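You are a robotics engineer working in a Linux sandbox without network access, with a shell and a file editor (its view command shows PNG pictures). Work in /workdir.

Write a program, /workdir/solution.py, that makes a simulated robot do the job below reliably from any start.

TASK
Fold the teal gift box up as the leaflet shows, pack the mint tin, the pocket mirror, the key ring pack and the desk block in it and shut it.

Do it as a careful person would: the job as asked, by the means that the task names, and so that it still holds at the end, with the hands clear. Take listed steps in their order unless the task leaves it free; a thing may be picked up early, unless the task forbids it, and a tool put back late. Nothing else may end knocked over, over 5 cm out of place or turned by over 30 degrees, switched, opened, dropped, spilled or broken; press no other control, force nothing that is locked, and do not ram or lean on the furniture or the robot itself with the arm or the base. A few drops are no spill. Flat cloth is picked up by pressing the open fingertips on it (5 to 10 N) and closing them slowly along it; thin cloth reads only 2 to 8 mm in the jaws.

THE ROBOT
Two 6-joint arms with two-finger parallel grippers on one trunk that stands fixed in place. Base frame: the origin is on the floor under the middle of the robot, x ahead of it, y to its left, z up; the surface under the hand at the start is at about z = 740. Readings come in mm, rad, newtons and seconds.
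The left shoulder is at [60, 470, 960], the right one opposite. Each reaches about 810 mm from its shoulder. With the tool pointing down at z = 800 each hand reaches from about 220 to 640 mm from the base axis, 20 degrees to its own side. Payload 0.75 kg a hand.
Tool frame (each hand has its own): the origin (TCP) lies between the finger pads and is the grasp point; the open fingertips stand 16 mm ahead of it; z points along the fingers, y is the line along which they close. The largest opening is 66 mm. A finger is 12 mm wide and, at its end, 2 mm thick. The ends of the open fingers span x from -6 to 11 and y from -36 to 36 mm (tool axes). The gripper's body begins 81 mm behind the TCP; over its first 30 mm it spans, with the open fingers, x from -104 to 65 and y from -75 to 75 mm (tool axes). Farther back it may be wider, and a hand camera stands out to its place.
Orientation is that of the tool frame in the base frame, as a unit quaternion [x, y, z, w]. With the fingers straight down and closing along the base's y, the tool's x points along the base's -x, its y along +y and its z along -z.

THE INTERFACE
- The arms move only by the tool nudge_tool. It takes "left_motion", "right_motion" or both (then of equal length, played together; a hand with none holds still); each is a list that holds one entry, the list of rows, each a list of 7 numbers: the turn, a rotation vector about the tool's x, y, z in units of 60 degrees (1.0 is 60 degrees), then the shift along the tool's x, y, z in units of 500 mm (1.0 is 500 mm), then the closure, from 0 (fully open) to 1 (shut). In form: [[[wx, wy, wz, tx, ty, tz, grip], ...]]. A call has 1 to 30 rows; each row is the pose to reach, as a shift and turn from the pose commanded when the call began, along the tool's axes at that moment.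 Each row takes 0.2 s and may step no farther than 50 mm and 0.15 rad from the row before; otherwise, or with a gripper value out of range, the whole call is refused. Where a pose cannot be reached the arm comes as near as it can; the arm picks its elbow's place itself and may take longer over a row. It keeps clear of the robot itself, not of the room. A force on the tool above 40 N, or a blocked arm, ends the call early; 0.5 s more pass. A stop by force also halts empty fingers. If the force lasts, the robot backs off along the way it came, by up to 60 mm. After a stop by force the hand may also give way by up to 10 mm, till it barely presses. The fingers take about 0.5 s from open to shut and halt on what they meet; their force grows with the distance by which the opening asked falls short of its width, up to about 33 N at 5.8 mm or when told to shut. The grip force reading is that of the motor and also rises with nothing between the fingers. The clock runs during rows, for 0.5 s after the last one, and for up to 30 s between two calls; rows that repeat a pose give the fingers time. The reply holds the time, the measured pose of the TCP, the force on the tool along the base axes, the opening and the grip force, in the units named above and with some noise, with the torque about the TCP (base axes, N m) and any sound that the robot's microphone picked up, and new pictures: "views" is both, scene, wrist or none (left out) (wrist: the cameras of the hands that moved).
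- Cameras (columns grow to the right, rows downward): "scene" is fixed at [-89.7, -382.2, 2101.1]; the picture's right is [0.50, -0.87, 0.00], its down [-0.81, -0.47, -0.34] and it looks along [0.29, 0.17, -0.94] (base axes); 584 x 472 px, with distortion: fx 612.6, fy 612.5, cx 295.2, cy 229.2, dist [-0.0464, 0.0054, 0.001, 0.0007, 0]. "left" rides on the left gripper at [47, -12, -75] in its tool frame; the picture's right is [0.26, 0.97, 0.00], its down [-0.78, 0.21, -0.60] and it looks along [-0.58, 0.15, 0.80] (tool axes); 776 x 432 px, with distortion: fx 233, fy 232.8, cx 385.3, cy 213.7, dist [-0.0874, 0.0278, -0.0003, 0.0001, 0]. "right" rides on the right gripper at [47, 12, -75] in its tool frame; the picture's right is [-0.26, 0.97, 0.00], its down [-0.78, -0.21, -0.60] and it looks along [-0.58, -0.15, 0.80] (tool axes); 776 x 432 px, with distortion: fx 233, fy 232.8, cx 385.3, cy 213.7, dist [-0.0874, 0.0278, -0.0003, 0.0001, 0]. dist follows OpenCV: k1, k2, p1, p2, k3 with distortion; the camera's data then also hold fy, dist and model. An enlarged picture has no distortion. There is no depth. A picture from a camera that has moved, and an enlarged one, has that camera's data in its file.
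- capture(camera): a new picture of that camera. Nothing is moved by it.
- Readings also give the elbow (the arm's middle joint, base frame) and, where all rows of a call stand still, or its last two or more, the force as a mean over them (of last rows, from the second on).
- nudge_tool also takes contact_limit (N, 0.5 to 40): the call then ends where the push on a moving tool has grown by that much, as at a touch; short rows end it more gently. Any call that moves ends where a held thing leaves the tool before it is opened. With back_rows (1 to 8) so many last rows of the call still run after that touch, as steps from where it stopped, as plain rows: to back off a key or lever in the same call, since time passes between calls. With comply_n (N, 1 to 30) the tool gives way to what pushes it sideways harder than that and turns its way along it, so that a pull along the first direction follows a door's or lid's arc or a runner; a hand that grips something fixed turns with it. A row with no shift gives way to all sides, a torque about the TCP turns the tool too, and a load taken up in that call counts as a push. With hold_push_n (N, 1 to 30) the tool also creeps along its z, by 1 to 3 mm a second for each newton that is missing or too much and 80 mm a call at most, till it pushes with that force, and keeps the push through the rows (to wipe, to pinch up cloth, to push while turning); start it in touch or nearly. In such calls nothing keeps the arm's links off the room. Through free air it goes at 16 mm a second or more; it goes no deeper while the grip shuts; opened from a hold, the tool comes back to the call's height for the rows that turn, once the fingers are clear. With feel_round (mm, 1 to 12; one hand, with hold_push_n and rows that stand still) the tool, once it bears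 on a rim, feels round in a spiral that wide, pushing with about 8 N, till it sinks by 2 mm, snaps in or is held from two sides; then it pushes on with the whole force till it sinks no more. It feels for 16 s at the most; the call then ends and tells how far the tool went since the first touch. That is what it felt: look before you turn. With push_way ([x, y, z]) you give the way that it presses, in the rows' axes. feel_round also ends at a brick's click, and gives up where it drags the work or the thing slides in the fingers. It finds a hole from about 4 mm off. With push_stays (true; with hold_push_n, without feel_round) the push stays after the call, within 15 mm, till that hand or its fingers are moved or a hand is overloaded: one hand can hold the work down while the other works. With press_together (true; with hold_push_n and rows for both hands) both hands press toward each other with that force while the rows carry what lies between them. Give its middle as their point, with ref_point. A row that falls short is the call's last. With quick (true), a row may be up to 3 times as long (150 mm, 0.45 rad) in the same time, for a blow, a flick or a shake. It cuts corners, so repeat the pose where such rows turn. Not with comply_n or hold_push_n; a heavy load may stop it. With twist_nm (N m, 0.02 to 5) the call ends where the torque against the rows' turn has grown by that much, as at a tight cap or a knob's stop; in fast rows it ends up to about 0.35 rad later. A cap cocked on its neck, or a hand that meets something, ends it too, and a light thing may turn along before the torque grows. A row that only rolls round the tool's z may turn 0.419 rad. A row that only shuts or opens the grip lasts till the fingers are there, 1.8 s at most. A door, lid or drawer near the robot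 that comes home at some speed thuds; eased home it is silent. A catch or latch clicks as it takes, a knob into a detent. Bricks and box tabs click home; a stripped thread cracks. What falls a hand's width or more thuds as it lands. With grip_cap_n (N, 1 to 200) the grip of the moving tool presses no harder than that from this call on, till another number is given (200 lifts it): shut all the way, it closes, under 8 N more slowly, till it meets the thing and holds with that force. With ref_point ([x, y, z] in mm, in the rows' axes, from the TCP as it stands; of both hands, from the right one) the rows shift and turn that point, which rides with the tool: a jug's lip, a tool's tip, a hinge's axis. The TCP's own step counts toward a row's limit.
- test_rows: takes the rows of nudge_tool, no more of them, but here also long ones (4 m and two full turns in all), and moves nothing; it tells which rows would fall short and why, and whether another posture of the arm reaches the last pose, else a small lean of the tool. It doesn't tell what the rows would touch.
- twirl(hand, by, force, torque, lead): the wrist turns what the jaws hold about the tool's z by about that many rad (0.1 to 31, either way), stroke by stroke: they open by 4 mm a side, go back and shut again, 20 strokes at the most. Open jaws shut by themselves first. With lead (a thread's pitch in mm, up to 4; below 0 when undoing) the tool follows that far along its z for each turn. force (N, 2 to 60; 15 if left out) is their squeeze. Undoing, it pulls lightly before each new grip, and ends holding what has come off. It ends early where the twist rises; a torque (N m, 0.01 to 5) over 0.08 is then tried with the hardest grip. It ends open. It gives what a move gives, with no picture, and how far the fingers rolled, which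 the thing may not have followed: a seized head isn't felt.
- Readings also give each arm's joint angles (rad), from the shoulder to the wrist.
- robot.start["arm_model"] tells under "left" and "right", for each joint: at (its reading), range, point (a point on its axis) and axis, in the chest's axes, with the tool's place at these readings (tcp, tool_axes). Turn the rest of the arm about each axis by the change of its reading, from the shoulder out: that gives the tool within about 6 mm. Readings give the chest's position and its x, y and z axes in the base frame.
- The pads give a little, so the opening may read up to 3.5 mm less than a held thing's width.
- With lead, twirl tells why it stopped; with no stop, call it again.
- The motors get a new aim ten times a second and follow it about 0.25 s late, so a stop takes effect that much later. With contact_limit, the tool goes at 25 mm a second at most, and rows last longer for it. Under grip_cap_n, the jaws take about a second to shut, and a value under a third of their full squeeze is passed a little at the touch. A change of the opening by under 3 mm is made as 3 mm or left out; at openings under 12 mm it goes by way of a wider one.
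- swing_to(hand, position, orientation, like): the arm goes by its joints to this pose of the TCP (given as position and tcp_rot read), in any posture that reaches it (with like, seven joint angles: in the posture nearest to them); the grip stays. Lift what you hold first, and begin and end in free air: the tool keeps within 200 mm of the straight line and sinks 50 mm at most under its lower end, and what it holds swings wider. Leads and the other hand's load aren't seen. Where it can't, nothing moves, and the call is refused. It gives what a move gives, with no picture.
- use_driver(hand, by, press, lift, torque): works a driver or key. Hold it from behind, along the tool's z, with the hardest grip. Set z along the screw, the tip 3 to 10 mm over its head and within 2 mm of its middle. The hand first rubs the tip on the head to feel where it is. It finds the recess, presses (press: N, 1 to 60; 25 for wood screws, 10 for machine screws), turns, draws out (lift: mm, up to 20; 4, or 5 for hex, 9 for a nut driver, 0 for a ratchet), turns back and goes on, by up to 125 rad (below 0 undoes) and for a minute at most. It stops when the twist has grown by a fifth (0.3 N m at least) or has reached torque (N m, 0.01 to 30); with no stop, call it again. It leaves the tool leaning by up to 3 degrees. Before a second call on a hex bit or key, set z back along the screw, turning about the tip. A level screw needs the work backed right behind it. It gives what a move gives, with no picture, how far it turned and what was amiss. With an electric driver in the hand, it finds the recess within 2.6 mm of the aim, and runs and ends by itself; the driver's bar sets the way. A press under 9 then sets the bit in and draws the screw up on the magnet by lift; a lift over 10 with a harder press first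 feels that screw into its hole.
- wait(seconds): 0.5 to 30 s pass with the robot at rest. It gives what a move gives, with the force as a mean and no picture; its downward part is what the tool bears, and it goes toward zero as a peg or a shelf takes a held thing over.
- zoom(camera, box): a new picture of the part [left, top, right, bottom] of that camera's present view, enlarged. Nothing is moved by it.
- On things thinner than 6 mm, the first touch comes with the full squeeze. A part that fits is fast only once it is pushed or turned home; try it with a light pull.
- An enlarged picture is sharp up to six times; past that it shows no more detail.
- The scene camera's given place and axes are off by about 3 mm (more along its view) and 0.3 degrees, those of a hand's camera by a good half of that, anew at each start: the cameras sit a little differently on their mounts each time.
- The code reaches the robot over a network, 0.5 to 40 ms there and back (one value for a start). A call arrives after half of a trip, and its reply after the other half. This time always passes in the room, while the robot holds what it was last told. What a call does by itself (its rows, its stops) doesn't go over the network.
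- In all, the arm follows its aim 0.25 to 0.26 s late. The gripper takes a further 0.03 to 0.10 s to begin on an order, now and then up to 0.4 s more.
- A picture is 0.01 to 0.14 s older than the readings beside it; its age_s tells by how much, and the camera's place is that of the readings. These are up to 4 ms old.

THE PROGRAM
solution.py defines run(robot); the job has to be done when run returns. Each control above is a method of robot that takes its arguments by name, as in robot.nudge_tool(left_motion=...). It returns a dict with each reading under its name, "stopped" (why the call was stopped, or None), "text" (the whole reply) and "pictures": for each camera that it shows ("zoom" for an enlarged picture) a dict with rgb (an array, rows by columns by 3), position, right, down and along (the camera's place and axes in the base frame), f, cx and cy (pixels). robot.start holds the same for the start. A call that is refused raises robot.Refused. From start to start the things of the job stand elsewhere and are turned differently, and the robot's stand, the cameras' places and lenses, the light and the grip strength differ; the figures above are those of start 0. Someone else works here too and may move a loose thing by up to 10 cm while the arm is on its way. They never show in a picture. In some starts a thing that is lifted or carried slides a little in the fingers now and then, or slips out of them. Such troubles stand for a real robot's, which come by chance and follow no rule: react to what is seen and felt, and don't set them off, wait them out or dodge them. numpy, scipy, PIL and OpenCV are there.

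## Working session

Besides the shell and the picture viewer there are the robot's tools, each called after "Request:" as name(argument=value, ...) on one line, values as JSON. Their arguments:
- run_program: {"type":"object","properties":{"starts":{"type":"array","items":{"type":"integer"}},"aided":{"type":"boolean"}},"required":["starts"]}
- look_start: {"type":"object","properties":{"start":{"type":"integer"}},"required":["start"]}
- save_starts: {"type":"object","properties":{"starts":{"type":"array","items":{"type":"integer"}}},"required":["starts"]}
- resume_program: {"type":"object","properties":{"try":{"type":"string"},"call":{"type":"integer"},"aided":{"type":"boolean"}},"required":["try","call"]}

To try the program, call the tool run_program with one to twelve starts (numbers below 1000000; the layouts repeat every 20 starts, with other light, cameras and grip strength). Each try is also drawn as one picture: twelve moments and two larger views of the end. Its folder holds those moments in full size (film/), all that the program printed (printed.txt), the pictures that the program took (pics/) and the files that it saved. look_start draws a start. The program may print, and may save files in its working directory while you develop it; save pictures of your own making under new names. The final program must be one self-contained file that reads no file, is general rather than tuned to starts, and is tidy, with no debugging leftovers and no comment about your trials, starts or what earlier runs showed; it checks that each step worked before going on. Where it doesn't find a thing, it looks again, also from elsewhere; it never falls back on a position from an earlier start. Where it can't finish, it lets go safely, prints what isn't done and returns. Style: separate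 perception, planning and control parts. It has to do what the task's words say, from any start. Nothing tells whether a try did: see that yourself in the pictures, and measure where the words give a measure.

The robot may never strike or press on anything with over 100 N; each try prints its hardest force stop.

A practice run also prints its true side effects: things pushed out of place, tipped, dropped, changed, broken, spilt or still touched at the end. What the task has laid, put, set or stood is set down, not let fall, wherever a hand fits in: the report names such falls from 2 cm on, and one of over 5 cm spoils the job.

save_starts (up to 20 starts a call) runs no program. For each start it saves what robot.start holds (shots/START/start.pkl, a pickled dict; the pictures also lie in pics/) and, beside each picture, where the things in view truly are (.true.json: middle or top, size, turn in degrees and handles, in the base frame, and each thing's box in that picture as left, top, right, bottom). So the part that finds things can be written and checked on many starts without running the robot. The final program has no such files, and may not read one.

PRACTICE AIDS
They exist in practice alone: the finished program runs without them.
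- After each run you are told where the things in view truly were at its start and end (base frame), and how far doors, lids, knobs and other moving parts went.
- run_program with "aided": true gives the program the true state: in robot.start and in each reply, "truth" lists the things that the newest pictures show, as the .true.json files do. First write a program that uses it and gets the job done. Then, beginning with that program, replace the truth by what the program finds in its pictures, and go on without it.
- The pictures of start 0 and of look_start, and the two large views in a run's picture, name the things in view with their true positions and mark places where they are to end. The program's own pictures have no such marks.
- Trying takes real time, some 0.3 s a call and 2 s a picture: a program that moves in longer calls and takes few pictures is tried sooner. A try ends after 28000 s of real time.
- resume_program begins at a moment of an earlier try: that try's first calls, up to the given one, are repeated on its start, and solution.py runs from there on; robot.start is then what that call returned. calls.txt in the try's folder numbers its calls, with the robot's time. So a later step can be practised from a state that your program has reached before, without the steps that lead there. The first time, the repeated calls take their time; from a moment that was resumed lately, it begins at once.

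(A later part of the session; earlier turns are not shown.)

```bash
cd /workdir && cat src/10_geometry.py src/20_box.py src/30_perception.py
```

```text
"""Fold the teal gift box, pack the four items in it and shut it.

Lengths are in mm, forces in N, angles in degrees (joint angles in rad).
Parts: geometry, the box model, perception, planning, control and the job.
"""
import contextlib
import copy
import itertools
import math
import re
from collections import namedtuple

import cv2
import numpy as np
from scipy.optimize import least_squares
from scipy.spatial.transform import Rotation

# ============================================================================
# Geometry
# ============================================================================

TABLE = 740.0
X, Y, UP = np.eye(3)
inv = np.linalg.inv
norm = np.linalg.norm


def sin(degrees):
    return math.sin(math.radians(degrees))


def cos(degrees):
    return math.cos(math.radians(degrees))


def wrap(degrees):
    return (degrees + 180) % 360 - 180


def unit(vector):
    return np.asarray(vector, float) / norm(vector)


def heading(vector):
    return math.degrees(math.atan2(vector[1], vector[0]))


def from_rotvec(vector):
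    return cv2.Rodrigues(np.asarray(vector, float))[0]


def to_rotvec(rotation):
    return Rotation.from_matrix(rotation).as_rotvec()


def turn(axis, degrees):
    return from_rotvec(unit(axis) * math.radians(degrees))


def pose(position, rotation):
    result = np.eye(4)
    result[:3, :3], result[:3, 3] = rotation, position
    return result


def table_pose(x, y, yaw):
    return pose([x, y, TABLE], turn(UP, yaw))


def about(point, rotation):
    """The motion that applies a rotation about a point."""
    return pose(point - rotation @ point, rotation)


def twist(vector):
    return pose(vector[:3], from_rotvec(vector[3:]))


def shifted(frame, offset):
    return pose(frame[:3, 3] + offset, frame[:3, :3])


def apply(frame, points):
    return np.asarray(points, float) @ frame[:3, :3].T + frame[:3, 3]


def blend(start, end, share):
    swing = to_rotvec(start[:3, :3].T @ end[:3, :3])
    return pose(start[:3, 3] + (end[:3, 3] - start[:3, 3]) * share,
                start[:3, :3] @ from_rotvec(swing * share))


def gap(start, end):
    """Distance (mm) and turn (rad) between two poses."""
    return (norm(end[:3, 3] - start[:3, 3]),
            norm(to_rotvec(start[:3, :3].T @ end[:3, :3])))


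# ============================================================================
# The box model
#
# Box frame: the origin is on the table under the middle of the base, +y runs
# toward the lid and +x toward the right side. Outlines are those of the flat
# blank, counter-clockwise from the crease; a fold angle is 0 when flat.
# ============================================================================

CARD = 3.0
Panel = namedtuple('Panel', 'parent crease outward width outline')


def make_panel(parent, outline):
    """A panel whose crease runs from the outline's last point to its first."""
    outline = np.array([[x, y, 0.0] for x, y in outline])
    crease = (outline[0] + outline[-1]) / 2 + UP * CARD / 2
    outward = unit(np.cross(UP, outline[0] - outline[-1]))
    width = ((outline - crease) @ outward).max()
    return Panel(parent, crease, outward, width, outline)


def make_panels():
    def mirrored(outline):
        return [(-x, y) for x, y in outline[::-1]]

    def symmetric(half):
        return half + mirrored(half)

    panels = {'base': make_panel(None, symmetric([(96.5, -101.5), (96.5, 101.5)]))}
    for name, parent, half in (
            ('front wall', 'base', [(-97.8, -101.5), (-97.8, -151.6)]),
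            ('wall top', 'front wall', [(-93.8, -151.6), (-93.8, -158)]),
            ('inner wall', 'wall top', [(-93.8, -158), (-90.7, -205.6)]),
            ('back wall', 'base', [(97.8, 101.5), (97.8, 153.2)]),
            ('lid', 'back wall', [(91.6, 153.2), (91.6, 346)]),
            ('lid flap', 'lid', [(87, 346), (75.6, 388)])):
        panels[name] = make_panel(parent, symmetric(half))
    for name, parent, outline in (
            ('side', 'base', [(96.5, -98), (146.2, -98), (146.2, 98), (96.5, 98)]),
            ('front ear', 'side', [(99.2, -98), (99.2, -157.2), (134, -157.2),
                                   (144, -136.8), (144, -98)]),
            ('back ear', 'side', [(144, 98), (144, 136.8), (134, 156.4),
                                  (99.2, 156.4), (99.2, 98)]),
            ('lid wing', 'lid', [(91.6, 159), (105, 165), (118, 178), (134, 204.8),
                                 (134, 322.8), (91.6, 339)])):
        for hand, points in (('right ', outline), ('left ', mirrored(outline))):
            panels[hand + name] = make_panel(
                hand + parent if parent == 'side' else parent, points)
    return panels


PANELS = make_panels()
TAB = [(36, -205.5), (37.5, -208.5), (69, -208.5), (70.4, -205.5)]
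SLOT = [(34.8, -96.8), (71.6, -96.8), (71.6, -92), (34.8, -92)]


class Box:
    """Where the box stands and how far each crease is folded."""

    def __init__(self, frame, angles=None):
        self.frame = frame
        self.angles = dict(angles or {name: 0.0 for name in PANELS if name != 'base'})

    @property
    def lid_angle(self):
        """The lid's angle to the table, which is 180 when it is shut."""
        return self.angles['back wall'] + self.angles['lid']

    def point(self, x, y, z=CARD):
        return apply(self.frame, [x, y, z])

    def direction(self, vector):
        return self.frame[:3, :3] @ vector

    def panel_frames(self, **folds):
        """For each panel, the motion that takes it from the flat blank to the world."""
        angles = {**self.angles, **folds}
        frames = {'base': self.frame}
        for name, panel in PANELS.items():
            if panel.parent:
                fold = turn(np.cross(panel.outward, UP), angles[name])
                frames[name] = frames[panel.parent] @ about(panel.crease, fold)
        return frames

    def crease(self, name):
        """Middle of a crease and the way that its panel points when unfolded."""
        panel = PANELS[name]
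        parent = self.panel_frames()[panel.parent]
        return apply(parent, panel.crease), parent[:3, :3] @ panel.outward

    def hinges(self):
        """Name, middle and axis of each crease."""
        frames = self.panel_frames()
        return [(name, apply(frames[name], panel.crease),
                 frames[name][:3, :3] @ np.cross(panel.outward, UP))
                for name, panel in PANELS.items() if panel.parent]


def springback(angle):
    """The angle at which a crease stays after it was held at the given one."""
    return max(0.0, 0.635 * (angle - 10))


def overfold(angle):
    """The angle at which a crease has to be held so as to stay at the given one."""
    return angle / 0.635 + 10


# ============================================================================
# Perception: the box
#
# The card's faces are teal and its cut edges tan. The model is cast into the
# pictures, and moved and folded until its teal parts cover those that are seen.
# ============================================================================

Solid = namedtuple('Solid', 'panel outline normals offsets teal')
FOLDS = [name for name in PANELS if name != 'base']


def make_solid(panel, outline, hole=False):
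    """A convex piece of card as bounding planes, each of them teal or not."""
    edges = np.roll(outline, -1, 0) - outline
    sides = np.cross(edges, UP) / norm(edges, axis=1, keepdims=True)
    offsets = (sides * outline).sum(1)
    creases = np.array([other.crease for name, other in PANELS.items()
                        if panel in (name, other.parent)])
    joined = np.abs(creases @ sides.T - offsets).min(0) < 0.1
    return Solid(panel, outline, np.vstack([UP, -UP, sides]),
                 np.r_[CARD + 0.05 * hole, 0.05 * hole, offsets],
                 np.r_[True, True, joined] & (not hole))


def make_solids():
    solids = [make_solid(name, panel.outline) for name, panel in PANELS.items()]
    for sign in (1, -1):
        for panel, outline in (('inner wall', TAB), ('base', SLOT)):
            points = np.array([[sign * x, y, 0.0] for x, y in outline[::sign]])
            solids.append(make_solid(panel, points, hole=outline is SLOT))
    return solids


def make_rims():
    """Points along both faces of every solid's outline, with their tangents and solids."""
    rims = []
    for index, solid in enumerate(SOLIDS):
        for start, end in zip(solid.outline, np.roll(solid.outline, -1, 0)):
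            count = int(norm(end - start) / 5)
            rims += [(start + (end - start) * (i + 0.5) / count + height * UP, unit(end - start), index)
                     for i in range(count) for height in (0, CARD)]
    return [np.array(column) for column in zip(*rims)]


def carried_by(names):
    """The indices of the solids that move when these creases fold."""
    def carried(panel):
        return panel is not None and (panel in names or carried(PANELS[panel].parent))

    return [index for index, solid in enumerate(SOLIDS) if carried(solid.panel)]


def all_but(indices):
    return [index for index in range(len(SOLIDS)) if index not in indices]


SOLIDS = make_solids()
RIM_POINTS, RIM_TANGENTS, RIM_SOLIDS = make_rims()


def camera_pose(picture):
    axes = np.stack([picture['right'], picture['down'], picture['along']], 1)
    return pose(picture['position'], Rotation.from_matrix(axes).as_matrix())


class View:
    """A picture with the pose of its camera, and how far off that pose may be.

    Its evidence is 1 on teal, -1 on the table and other light things, and 0 on
    the dark robot, which may hide either.
    """

    def __init__(self, picture, eye, slack=(0.01, 0.001)):
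        self.picture, self.eye = picture, eye
        self.slack = np.repeat(slack, 3)
        self.colours = cv2.GaussianBlur(picture['rgb'].astype(np.float32), (0, 0), 0.7)
        red, green, blue = cv2.split(self.colours)
        teal = green - red > 0.18 * (green + red + 20)
        light = (red - blue > 0.2 * red + 8) | (red > 0.72 * np.percentile(red[::4, ::4], 92))
        self.evidence = np.where(teal, 1, -1 * light).astype(np.float32)
        self.contrast = green - red

    def pixels(self, points):
        """Where points show; those that the lens cannot take in land far outside."""
        local = (points - self.eye[:3, 3]) @ self.eye[:3, :3]
        x, y = (local[..., axis] / np.maximum(local[..., 2], 1e-3) for axis in (0, 1))
        k1, k2, p1, p2, k3 = self.picture.get('dist', np.zeros(5))
        square = np.minimum(x * x + y * y, 4)
        gain = 1 + square * (k1 + square * (k2 + square * k3))
        x, y = np.clip([x, y], -9, 9)
        column = x * gain + 2 * p1 * x * y + p2 * (square + 2 * x * x)
        row = y * gain + 2 * p2 * x * y + p1 * (square + 2 * y * y)
        return np.stack([self.picture['cx'] + self.picture['f'] * column,
                         self.picture['cy'] + self.picture.get('fy', self.picture['f']) * row], -1)

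    def shows(self, pixels, margin=3):
        size = np.array(self.evidence.shape[::-1])
        return ((pixels > margin) & (pixels < size - 1 - margin)).all(-1)


def sample(image, pixels):
    return cv2.remap(image, pixels.astype(np.float32), None, cv2.INTER_LINEAR)


def cast(frames, eye, rays, indices, behind=None):
    """For each ray from the eye: the inverse of its length to the card, the solid and its colour."""
    if behind is None:
        behind = np.zeros(len(rays), np.float32), np.full(len(rays), -1), np.zeros(len(rays), bool)
    nearness, owner, teal = (array.copy() for array in behind)
    rays = np.ascontiguousarray(rays.T, np.float32)
    for index in indices:
        solid = SOLIDS[index]
        frame = frames[solid.panel]
        normals = solid.normals @ frame[:3, :3].T
        clearance = normals @ (eye[:3, 3] - frame[:3, 3]) - solid.offsets + 1e-6
        rates = (normals / -clearance[:, None]).astype(np.float32) @ rays
        facing = clearance > 0
        entry = rates[facing].min(0, initial=np.inf)
        hit = np.flatnonzero((entry > nearness) & (entry > rates[~facing].max(0)))
        nearness[hit], owner[hit] = entry[hit], index
        teal[hit] = solid.teal[facing][rates[:, hit][facing].argmin(0)]
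    return nearness, owner, teal


def table_grid(centre, count, pitch):
    steps = np.arange(-count, count + 1) * pitch
    x, y = np.meshgrid(centre[0] + steps, centre[1] + steps)
    return np.stack([x, y, np.full(x.shape, centre[2])], -1)


def locate(box, views, unknown=(), reach=130, swing=18):
    """The box's pose to a few mm, by sliding its image over the pictures on the table's plane."""
    pitch, size = 5.0, 72
    margin, centre = int(reach / pitch), box.point(0, 90)
    frames, known = box.panel_frames(), all_but(carried_by(unknown))
    turns = np.arange(-swing, swing + 1, 2.0)
    offsets = table_grid(np.zeros(3), margin, pitch)
    scores = -0.3 * np.abs(turns)[:, None, None] - 0.1 * norm(offsets, axis=-1)
    for view in views:
        seen = sample(view.evidence, view.pixels(table_grid(centre, size + margin, pitch)))
        rays = table_grid(centre, size, pitch).reshape(-1, 3) - view.eye[:3, 3]
        drawn = cast(frames, view.eye, rays, known)[2].reshape(2 * size + 1, -1).astype(np.float32)
        for score, angle in zip(scores, turns):
            spin = cv2.getRotationMatrix2D((size, size), -angle, 1)
            score += cv2.matchTemplate(seen, cv2.warpAffine(drawn, spin, drawn.shape), cv2.TM_CCORR)
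    best = np.unravel_index(scores.argmax(), scores.shape)
    return shifted(about(centre, turn(UP, turns[best[0]])) @ box.frame, offsets[best[1:]])


def best_folds(box, views, options):
    """Of several settings of some creases, the one that agrees best with the pictures."""
    moving = carried_by(options[0])
    settings = [box.panel_frames(**option) for option in options]
    corners = np.vstack([apply(frames[SOLIDS[index].panel], SOLIDS[index].outline)
                         for frames in settings[::3] for index in moving])
    scores = -1e-3 * np.array([sum(abs(angle - box.angles[name]) for name, angle in option.items())
                               for option in options])
    for view in views:
        local = apply(inv(view.eye), corners)
        spread = np.clip(local[:, :2] / np.maximum(local[:, 2:], 1), [-1.7, -1], [1.7, 1])
        x, y = np.meshgrid(*np.linspace(spread.min(0), spread.max(0), 130).T)
        rays = np.stack([x, y, np.ones(x.shape)], -1) @ view.eye[:3, :3].T
        evidence = sample(view.evidence, view.pixels(view.eye[:3, 3] + rays))
        rays, evidence = rays[evidence != 0], evidence[evidence != 0]
        rest = cast(settings[0], view.eye, rays, all_but(moving))
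        scores += [evidence @ cast(frames, view.eye, rays, moving, rest)[2] for frames in settings]
    return options[scores.argmax()]


def teal_borders(box, view):
    """Rim points where the model's teal ends in a view, with the one-pixel step that leaves the teal."""
    frames = box.panel_frames()
    placing = np.array([frames[solid.panel] for solid in SOLIDS])[RIM_SOLIDS]
    points = np.einsum('nij,nj->ni', placing[:, :3, :3], RIM_POINTS) + placing[:, :3, 3]
    tangents = np.einsum('nij,nj->ni', placing[:, :3, :3], RIM_TANGENTS)
    shown = view.shows(view.pixels(points))
    points, tangents, solids = points[shown], tangents[shown], RIM_SOLIDS[shown]
    rays = points - view.eye[:3, 3]
    across = np.cross(rays, tangents)
    across /= norm(across, axis=1, keepdims=True)
    across /= norm(view.pixels(points + across) - view.pixels(points), axis=1, keepdims=True)
    before, after = (cast(frames, view.eye, rays + step * across, all_but(())) for step in (-1.2, 1.2))
    border = (before[2] != after[2]) & ((before[1] == solids) | (after[1] == solids))
    across[after[2]] *= -1
    return points[border], across[border], solids[border]


def match_borders(box, view, radius):
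    """The model's borders that are seen within so many pixels, and by how many they are missed."""
    points, across, solids = teal_borders(box, view)
    if not len(points):
        return points, across, solids, np.zeros(0)
    steps = np.arange(-radius - 2, radius + 2.1, 0.5)
    start = view.pixels(points)
    pixels = start[:, None] + (view.pixels(points + across) - start)[:, None] * steps[:, None]
    evidence, contrast = sample(view.evidence, pixels), sample(view.contrast, pixels)
    drop = contrast[:, 3:-5] - contrast[:, 5:-3]
    ends = (evidence[:, :-8] > 0.5) & (np.minimum(evidence[:, 6:-2], evidence[:, 8:]) < -0.4)
    scores = drop * ends * (1 - 0.5 * (steps[4:-4] / radius) ** 2)
    best = scores.argmax(1)
    seen = np.flatnonzero((scores.max(1) > 5) & (best > 0) & (best < drop.shape[1] - 1))
    low, peak, high = (drop[seen, best[seen] + step] for step in (-1, 0, 1))
    between = np.clip((high - low) / np.maximum(2 * (2 * peak - low - high), 1e-3), -1, 1)
    return points[seen], across[seen], solids[seen], steps[4:-4][best[seen]] + 0.5 * between


Fit = namedtuple('Fit', 'box eyes covariance matches')


def refine(box, views, slack, radii):
    """Fit the box's pose, its folds and the cameras' poses to the borders that are seen.

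    Slack tells how far off x, y, yaw and each of FOLDS may be.
    """
    sigma = np.concatenate([slack] + [view.slack for view in views])
    state = np.zeros(len(sigma))
    eyes, fitted = [view.eye for view in views], box
    views = [copy.copy(view) for view in views]
    for radius in radii:
        levers, misses = [], []
        for number, view in enumerate(views):
            points, across, solids, miss = match_borders(fitted, view, radius)
            gradient = across / (across ** 2).sum(1, keepdims=True)

            def turning(origin):
                return np.radians(np.cross(points - origin, gradient))

            lever = np.zeros((len(points), len(sigma)))
            lever[:, :2], lever[:, 2] = gradient[:, :2], turning(fitted.frame[:3, 3])[:, 2]
            for column, (name, origin, axis) in enumerate(fitted.hinges(), 3):
                lever[:, column] = turning(origin) @ axis * np.isin(solids, carried_by([name]))
            first = len(slack) + 6 * number
            lever[:, first:first + 6] = -np.hstack([gradient, turning(view.eye[:3, 3])])
            levers.append(lever)
            misses.append(miss)
        lever, miss = np.vstack(levers), np.concatenate(misses)
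        change = np.zeros(len(sigma))
        for scale in (0.6, 0.4, 0.3, 0.25, 0.25):
            weight = 1 / (1 + ((miss - lever @ change) / (scale * radius + 0.4)) ** 2) ** 2
            weighted = lever.T * weight / (0.3 * radius + 0.6) ** 2
            information = weighted @ lever + np.diag(sigma ** -2.0)
            change = np.linalg.solve(information, weighted @ miss - state / sigma ** 2)
        state += change
        fitted = Box(shifted(box.frame @ pose(np.zeros(3), turn(UP, state[2])), [*state[:2], 0]),
                     {name: box.angles[name] + state[3 + i] for i, name in enumerate(FOLDS)})
        for view, eye, offset in zip(views, eyes, state[len(slack):].reshape(-1, 6)):
            view.eye = pose(eye[:3, 3] + offset[:3], from_rotvec(np.radians(offset[3:])) @ eye[:3, :3])
    return Fit(fitted, [view.eye for view in views], inv(information),
               [int((np.abs(miss) < 1.2).sum()) for miss in misses])


def fold_slack(box, unknown):
    """Creases that were never folded lie flat; the others give a little."""
    return [10 if name in unknown else 3 if abs(box.angles[name]) > 1 else 0.05 for name in FOLDS]


def track(box, views, searches):
    """Find the box again. Each search lists the settings that some creases may now have."""
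    unknown = [name for options in searches for name in options[0]]
    box = Box(locate(box, views, unknown), box.angles)
    for radii in ((12, 8, 5, 4), (5, 3, 2, 2)):
        for options in searches:
            box.angles.update(best_folds(box, views, options))
        fit = refine(box, views, [10, 10, 3] + fold_slack(box, unknown), radii)
        box, views = fit.box, [moved(view, eye) for view, eye in zip(views, fit.eyes)]
    return fit


def moved(view, eye):
    view = copy.copy(view)
    view.eye = eye
    return view


def angles_of(name, low, high):
    return [{name: float(angle)} for angle in range(low, high + 1, 2)]
```

```bash
cd /workdir && cat src/35_items.py src/50_control.py
```

```text
# ============================================================================
# Perception: the items
#
# Glare washes their colours out, so they are told by the outlines of their
# tops. An item's frame has x across its narrow way.
# ============================================================================

Item = namedtuple('Item', 'width length spin slot')
Sight = namedtuple('Sight', 'score x y yaw')
ITEMS = {'pocket mirror': Item(56, 56, 30, (-33, 22)),
         'desk block': Item(46, 46, 90, (39, 26)),
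         'mint tin': Item(44, 59, 180, (-39, -47)),
         'key ring pack': Item(42, 70, 180, (39, -43))}
ITEM_BOTTOM, ITEM_TOP = TABLE + 3.5, TABLE + 20
DIRECTIONS = 18
CLEARLY_SEEN = 0.5


def item_outline(item):
    """Points on the four sides of an item's top, and the headings of their normals."""
    shares = np.linspace(-0.42, 0.42, 10)
    if item.spin < 90:
        normals = 90 * (np.arange(4)[:, None] + shares)
        return item.width / 2 * np.exp(1j * np.radians(normals)), normals
    across, along = item.width / 2 + 1j * item.length * shares, item.width * shares + 0.5j * item.length
    return np.array([across, along, -across, -along]), np.repeat([[0], [90], [0], [90]], len(shares), 1)


def finger_mask(view):
    """The dark parts of a hand camera's picture that reach its lower edge."""
    dark = cv2.morphologyEx((view.colours.max(2) < 75).astype(np.uint8), cv2.MORPH_OPEN, np.ones((5, 5)))
    labels = cv2.connectedComponents(dark)[1]
    fingers = np.isin(labels, labels[-1][labels[-1] > 0]).astype(np.uint8)
    return cv2.dilate(fingers, np.ones((7, 7)))


def edge_maps(view, grid, pitch):
    """How clear an edge runs across each direction at the grid's points, and which of them show."""
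    pixels = view.pixels(grid)
    shown = sample(1 - finger_mask(view).astype(np.float32), pixels) > 0.99
    shown = cv2.erode(shown.astype(np.uint8), np.ones((3, 3))) > 0
    top = cv2.GaussianBlur(sample(view.colours, pixels), (0, 0), 0.7)
    dy, dx = np.gradient(top, pitch, axis=(0, 1))
    xx, xy, yy = ((a * b).mean(2) for a, b in ((dx, dx), (dx, dy), (dy, dy)))
    maps = []
    for angle in np.arange(DIRECTIONS) * 180 / DIRECTIONS:
        power = np.abs(xx * cos(angle) ** 2 + xy * sin(2 * angle) + yy * sin(angle) ** 2)
        strength = np.sqrt(power)
        maps.append(np.where(shown, strength / (strength + 3) * (power / (xx + yy + 0.3)) ** 4, 0.3))
    return np.array(maps, np.float32), shown


def outline_scores(maps, item, yaws, pitch, margin):
    """For each yaw and place, how well an item's outline lies on edges; its weakest side counts most."""
    points, normals = item_outline(item)
    size = maps.shape[1] - 2 * margin
    scores = []
    for yaw in yaws:
        turned = points * np.exp(1j * math.radians(yaw)) / pitch
        columns, rows = (np.rint(part).astype(int) + margin for part in (turned.real, turned.imag))
        layers = np.rint((normals + yaw) * DIRECTIONS / 180).astype(int) % DIRECTIONS
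        sides = np.array([sum(maps[layer, row:row + size, column:column + size]
                              for layer, row, column in zip(*side))
                          for side in zip(layers, rows, columns)]) / points.shape[1]
        scores.append(0.6 * sides.mean(0) + 0.4 * sides.min(0))
    return np.array(scores)


def item_candidates(views, name, centre, reach, pitch, yaws=None):
    """The best few places for an item within reach of a point, best first."""
    item = ITEMS[name]
    if yaws is None:
        yaws = np.arange(0, item.spin, 5) if item.spin >= 90 else [0]
    count, margin = int(reach / pitch), math.ceil(42 / pitch)
    grid = table_grid([centre[0], centre[1], ITEM_TOP], count + margin, pitch)
    leeway = np.ones((2 * round(2.6 / pitch) + 1,) * 2) if len(views) > 1 else np.ones((1, 1))
    total, weights = 0, 1e-3
    for view in views:
        maps, shown = edge_maps(view, grid, pitch)
        scores = outline_scores(maps, item, yaws, pitch, margin)
        weight = cv2.blur(shown.astype(np.float32), (int(60 / pitch),) * 2)[margin:-margin, margin:-margin] ** 4
        total += weight * np.array([0.9 * cv2.dilate(score, leeway) + 0.1 * score for score in scores])
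        weights += weight
    best, places = (total / weights).max(0), grid[margin:-margin, margin:-margin]
    sights = []
    for _ in range(4):
        row, column = np.unravel_index(best.argmax(), best.shape)
        sights.append(Sight(best[row, column], *places[row, column, :2], yaws[total[:, row, column].argmax()]))
        best[norm(places - places[row, column], axis=-1) < 35] = 0
    return sights


def find_items(views, centre, reach):
    """The likeliest places of all items together, of which no two may overlap."""
    def merit(sights):
        crowded = sum(math.dist(a[1:3], b[1:3]) < 40 for a, b in itertools.combinations(sights, 2))
        return sum(sight.score for sight in sights) - crowded

    candidates = [item_candidates(views, name, centre, reach, 2.0) for name in ITEMS]
    return dict(zip(ITEMS, max(itertools.product(*candidates), key=merit)))


def find_item_near(view, name, sight, reach=16):
    """An item's exact place from close by."""
    yaws = sight.yaw + np.arange(-14, 15, 2) if ITEMS[name].spin >= 90 else [0]
    return item_candidates([view], name, sight[1:3], reach, 1.0, yaws)[0]


# ============================================================================
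# Perception: the robot's own errors
# ============================================================================

Sighting = namedtuple('Sighting', 'side joints mount eye weight')


def sight_blank(box, view):
    """Where a hand's camera truly is, from its picture of the flat blank; None if unclear."""
    apparent = locate(box, [view], reach=60, swing=10)
    view = moved(view, box.frame @ inv(apparent) @ view.eye)
    fit = refine(box, [view], np.full(3 + len(FOLDS), 0.001), (30, 20, 14, 10, 7, 5, 4, 3, 2, 2))
    if fit.matches[0] < 45:
        return None
    covariance = fit.covariance[-6:, -6:] + np.diag(np.repeat([0.5, 0.12], 3) ** 2)
    return fit.eyes[0], np.linalg.cholesky(inv(covariance)).T


def calibrate(chains, sightings, centre):
    """Each arm's joint offsets and camera mount, and the scene camera's error on the table."""
    sigma = np.r_[np.tile([0.04] * 6 + [1.5] * 3 + [0.004] * 3, len(chains)), 8, 8, 0.5]

    def unpack(values):
        arms = {side: (part[:6], twist(part[6:])) for side, part in zip(chains, values[:-3].reshape(-1, 12))}
        return arms, shifted(about(centre, turn(UP, values[-1])), [*values[-3:-1], 0])

    def misses(values):
        arms, scene = unpack(values)
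        result = [values / sigma]
        for side, joints, mount, eye, weight in sightings:
            read = chains[side].forward(joints + arms[side][0]) @ mount @ arms[side][1]
            seen = scene @ eye
            swing = np.degrees(to_rotvec(read[:3, :3] @ seen[:3, :3].T))
            result.append(weight @ np.r_[(read - seen)[:3, 3], swing])
        return np.concatenate(result)

    return unpack(least_squares(misses, np.zeros(len(sigma)), x_scale=sigma, loss='soft_l1', f_scale=3).x)

# ============================================================================
# Control
# ============================================================================

class Stopped(Exception):
    """A motion could not be planned or ended before its last row."""


class Chain:
    """Kinematics of one arm, from the model that the robot reports."""
    JOINTS = [0, 1, 3, 4, 5, 6]

    def __init__(self, model, chest):
        def column(key):
            return np.array(model[key], float)[self.JOINTS]

        self.rest, self.limits = column('at'), column('range')
        self.points = column('point') + chest
        self.axes = np.array([unit(axis) for axis in column('axis')])
        tool = Rotation.from_matrix(np.array(model['tool_axes']).T).as_matrix()
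        self.tool = pose(np.array(model['tcp']) + chest, tool)

    def links(self, joints):
        """The tool's pose, and a point on each joint's axis with that axis."""
        frame, points, axes = np.eye(4), [], []
        for point, axis, angle in zip(self.points, self.axes, joints - self.rest):
            points.append(frame[:3, :3] @ point + frame[:3, 3])
            axes.append(frame[:3, :3] @ axis)
            frame = frame @ about(point, from_rotvec(axis * angle))
        return frame @ self.tool, np.array(points), np.array(axes)

    def forward(self, joints):
        return self.links(joints)[0]

    def jacobian(self, joints):
        tool, points, axes = self.links(joints)
        return tool, np.vstack([np.cross(axes, tool[:3, 3] - points).T, axes.T])

    def weight_torques(self, joints):
        tool, points, axes = self.links(joints)
        masses = ((0.8, (points[1] + points[2]) / 2, 2),
                  (0.7, (points[2] + points[4]) / 2, 3),
                  (0.9, 0.55 * points[4] + 0.45 * tool[:3, 3] - 8 * tool[:3, 0], 6))
        torques = np.zeros(6)
        for mass, centre, carriers in masses:
            moments = np.cross(centre - points, -9.81e-3 * mass * UP)
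            torques[:carriers] += (axes * moments).sum(1)[:carriers]
        return torques

    def inverse(self, goal, joints):
        """The joint angles near the given ones that reach a pose, or None."""
        scale = np.array([1, 1, 1, 200, 200, 200.0])
        for _ in range(60):
            tool, jacobian = self.jacobian(joints)
            swing = to_rotvec(goal[:3, :3] @ tool[:3, :3].T)
            error = np.r_[goal[:3, 3] - tool[:3, 3], swing] * scale
            if norm(error) < 0.05:
                return joints
            jacobian *= scale[:, None]
            change = np.linalg.solve(jacobian.T @ jacobian + 100 * np.eye(6), jacobian.T @ error)
            joints = np.clip(joints + change * min(1, 0.4 / np.abs(change).max()), *self.limits.T)
        return None

    def posture(self, goal):
        """The elbow-up joint angles that reach a pose, or None."""
        azimuth = math.radians(heading(goal[:3, 3] - self.points[0]))
        yaw = math.radians(heading(np.cross(goal[:3, 1], UP)))
        roll = np.clip((azimuth - yaw + math.pi) % math.tau - math.pi, -2.9, 2.9)
        return self.inverse(goal, np.array([azimuth, 0.4, 1.3, 0, 1.5, roll]))


class Hand:
    """One arm: turns wanted poses and pushes into poses to command.

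    The joints are soft and have friction, so each command leads its aim by the
    friction lag, the sag under the arm's weight and the give under the push.
    """
    LAG = np.radians([0.28, 0.75, 0.45, 0.22, 0.22, 0.4])
    SAG = np.radians([0, 0.19, 0.11, 0, 0, 0])
    GIVE = np.radians([0.55, 0.2, 0.25, 0.57, 0.57, 1.0])

    def __init__(self, side, start):
        self.side = side
        self.chain = Chain(start['arm_model'][side], np.array(start['chest position']))
        self.offsets = np.zeros(6)
        self.mount = np.eye(4)
        self.read(start)
        self.opening = self.width
        self.forget_command()

    def read(self, reply):
        rotation = Rotation.from_quat(reply[self.side + '_tcp_rot']).as_matrix()
        self.reading = pose(reply[self.side + '_position'], rotation)
        coarse = np.array(reply[self.side + '_joint angles'])[Chain.JOINTS]
        fine = self.chain.inverse(self.reading, coarse)
        self.joints = coarse if fine is None else fine
        self.width = reply[self.side + '_grip_width']
        self.force = np.array(reply[self.side + '_force'])
        self.squeeze = reply[self.side + '_gripper_force']

    def forget_command(self):
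        """After a stop the robot's command is the pose that it reads."""
        self.command, self.aim = self.reading, self.joints
        self.lead, self.give, self.relief, self.bias, self.wrench = np.zeros((5, 6))

    @property
    def tool(self):
        return self.chain.forward(self.joints + self.offsets)

    @property
    def aimed_tool(self):
        return self.chain.forward(self.aim + self.offsets)

    def posture(self, goal):
        joints = self.chain.posture(goal)
        if joints is None:
            raise Stopped(f'the {self.side} hand cannot reach {goal[:3, 3].round()}')
        return joints - self.offsets

    def aim_at(self, joints, wrench):
        """Under a firm press the lead is kept from adding to the motors' downward force."""
        levers = self.chain.jacobian(joints)[1].T * [1e-3, 1e-3, 1e-3, 1, 1, 1]
        compliance = self.GIVE[:, None] * levers
        give = compliance @ wrench
        travel = joints + give - self.aim - self.give
        self.lead = np.clip(self.lead + travel / math.radians(0.15), -1, 1)
        rise = np.linalg.lstsq(compliance, self.lead * self.LAG, rcond=1e-4)[0][2]
        self.relief = -compliance[:, 2] * rise * np.interp(-wrench[2], [14, 22], [0, 1])
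        self.aim, self.give, self.wrench = joints, give, wrench
        return self.row()

    def row(self):
        sag = self.SAG * self.chain.weight_torques(self.aim)
        joints = self.aim + self.give + self.relief + self.lead * self.LAG - sag + self.bias
        return self.chain.forward(joints), self.opening

    def rows_needed(self, step, pace):
        distance, angle = gap(self.aimed_tool, step.tool)
        push = norm(step.wrench[:3] - self.wrench[:3])
        return max(step.rows, math.ceil(max(distance / pace, angle * 300 / pace, push / 8) - 1e-3))

    def rows_to(self, step, count):
        start, wrench, opening = self.aimed_tool, self.wrench, self.opening
        rows = []
        for share in np.arange(1, count + 1) / count:
            joints = self.chain.inverse(blend(start, step.tool, share), self.aim + self.offsets)
            if joints is None:
                raise Stopped(f'the {self.side} hand cannot reach {step.tool[:3, 3].round()}')
            if step.opening is not None:
                self.opening = opening + (step.opening - opening) * share
            rows.append(self.aim_at(joints - self.offsets, wrench + (step.wrench - wrench) * share))
        return rows

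    def rows_by_joints(self, goal):
        start, end = self.aim, self.posture(goal)
        distance, angle = gap(self.aimed_tool, goal)
        count = math.ceil(max(distance / 38, angle / 0.12, np.abs(end - start).max() / 0.13, 1))
        return [self.aim_at(start + (end - start) * share, np.zeros(6))
                for share in np.arange(1, count + 1) / count]

    def trim_row(self):
        """A row that takes out what the joints still miss of their aim."""
        error = self.aim - self.joints
        off = np.abs(error) > np.radians([0.1, 0.1, 0.12, 0.25, 0.25, 0.4])
        engaged = np.abs(self.lead) > 0.99
        short = engaged & (np.sign(error) == np.sign(self.lead))
        self.bias = self.bias + off * error * np.where(short, 0.8, 0.5 * engaged)
        self.lead = np.where(off & ~short, np.sign(error), self.lead)
        return self.row()


class Rig:
    """Both arms and the cameras behind the robot's interface."""

    def __init__(self, robot):
        self.robot = robot
        self.hands = {side: Hand(side, robot.start) for side in ('left', 'right')}
        self.clicks = 0

    def note(self, reply):
        self.clicks += sum(line.count('click') for line in re.findall('heard.*', reply['text']))
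        for hand in self.hands.values():
            if hand.side + '_position' in reply:
                hand.read(reply)
        return reply

    def move(self, pace=30, **plans):
        """Play lists of steps, given under 'left' and 'right', at up to pace mm a row."""
        options = {key: plans.pop(key) for key in list(plans) if key not in self.hands}
        before = {side: dict(vars(self.hands[side])) for side in plans}
        rows = {side: [] for side in plans}
        try:
            for steps in zip(*plans.values()):
                moves = [(self.hands[side], step) for side, step in zip(plans, steps)]
                count = max(hand.rows_needed(step, pace) for hand, step in moves)
                for hand, step in moves:
                    rows[hand.side] += hand.rows_to(step, count)
        except Stopped:
            for side, state in before.items():
                vars(self.hands[side]).update(state)
            raise
        self.send(rows, **options)

    def send(self, rows, loaded=False, **options):
        """Play rows. Unless loaded, go on where the robot stops because the grip has eased."""
        while any(rows.values()):
            rows = self.split_long_rows(rows)
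            motions = {}
            for side, track in rows.items():
                hand = self.hands[side]
                motions[side + '_motion'] = [[self.encode(inv(hand.command) @ tool, opening)
                                              for tool, opening in track[:30]]]
                hand.command = track[:30][-1][0]
            reply = self.note(self.robot.nudge_tool(**motions, **options))
            eased = re.search(r'row (\d+).*left the tool', reply['stopped'] or '')
            if eased and not loaded:
                for side in rows:
                    self.hands[side].command = self.hands[side].reading
                played = int(eased[1])
                rows = {side: track[played:] or track[-1:] for side, track in rows.items()}
            elif reply['stopped'] or 'out of reach' in reply['text']:
                for side in rows:
                    self.hands[side].forget_command()
                raise Stopped(reply['stopped'] or 'out of reach')
            else:
                rows = {side: track[30:] for side, track in rows.items()}

    def split_long_rows(self, rows):
        last = {side: self.hands[side].command for side in rows}
        result = {side: [] for side in rows}
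        for together in zip(*rows.values()):
            gaps = [gap(last[side], tool) for side, (tool, _) in zip(rows, together)]
            count = max(1, math.ceil(max(max(d / 49, a / 0.148) for d, a in gaps)))
            for side, (tool, opening) in zip(rows, together):
                result[side] += [(blend(last[side], tool, (i + 1) / count), opening)
                                 for i in range(count)]
                last[side] = tool
        return result

    @staticmethod
    def encode(change, opening):
        row = np.r_[to_rotvec(change[:3, :3]) / (math.pi / 3), change[:3, 3] / 500,
                    np.clip(1 - opening / MAX_OPENING, 0, 1)]
        return [float(value) for value in row]

    def travel(self, side, goal, opening=None, height=TRAVEL_HEIGHT, **options):
        """Go to a pose through free air, by way of the given height over the table."""
        hand = self.hands[side]
        rows, start = [], hand.aimed_tool
        hand.posture(goal)
        far = norm((goal - start)[:2, 3]) > 40 or gap(start, goal)[1] > 0.35
        if far and start[2, 3] < TABLE + height - 5:
            step = Step(shifted(start, UP * (TABLE + height - start[2, 3])))
            rows += hand.rows_to(step, hand.rows_needed(step, 35))
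        if opening is not None:
            hand.opening = opening
        if far and goal[2, 3] < TABLE + height - 5:
            rows += hand.rows_by_joints(shifted(goal, UP * (TABLE + height - goal[2, 3])))
        rows += hand.rows_by_joints(goal)
        self.send({side: rows + rows[-1:] * 2}, **options)
        if gap(hand.tool, goal)[0] > 8:
            self.anchor(side)

    def anchor(self, side):
        """Make the robot's command equal the one that is kept here (in free air)."""
        hand = self.hands[side]
        hand.bias = np.zeros(6)
        hand.command = hand.row()[0]
        self.note(self.robot.swing_to(
            hand=side, position=hand.command[:3, 3].tolist(),
            orientation=Rotation.from_matrix(hand.command[:3, :3]).as_quat().tolist(),
            like=np.insert(hand.aim, 2, 0).tolist()))

    def trim(self, side):
        self.send({side: [self.hands[side].trim_row()]})

    def wait(self, seconds):
        self.note(self.robot.wait(seconds=seconds))

    def hand_picture(self, side):
        """A picture from a hand's camera, and that camera's nominal pose on the tool."""
        picture = self.note(self.robot.capture(camera=side))['pictures'][side]
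        return picture, inv(self.hands[side].reading) @ camera_pose(picture)

    def scene_picture(self, window):
        reply = self.robot.zoom(camera='scene', box=[int(round(edge)) for edge in window])
        return self.note(reply)['pictures']['zoom']
```

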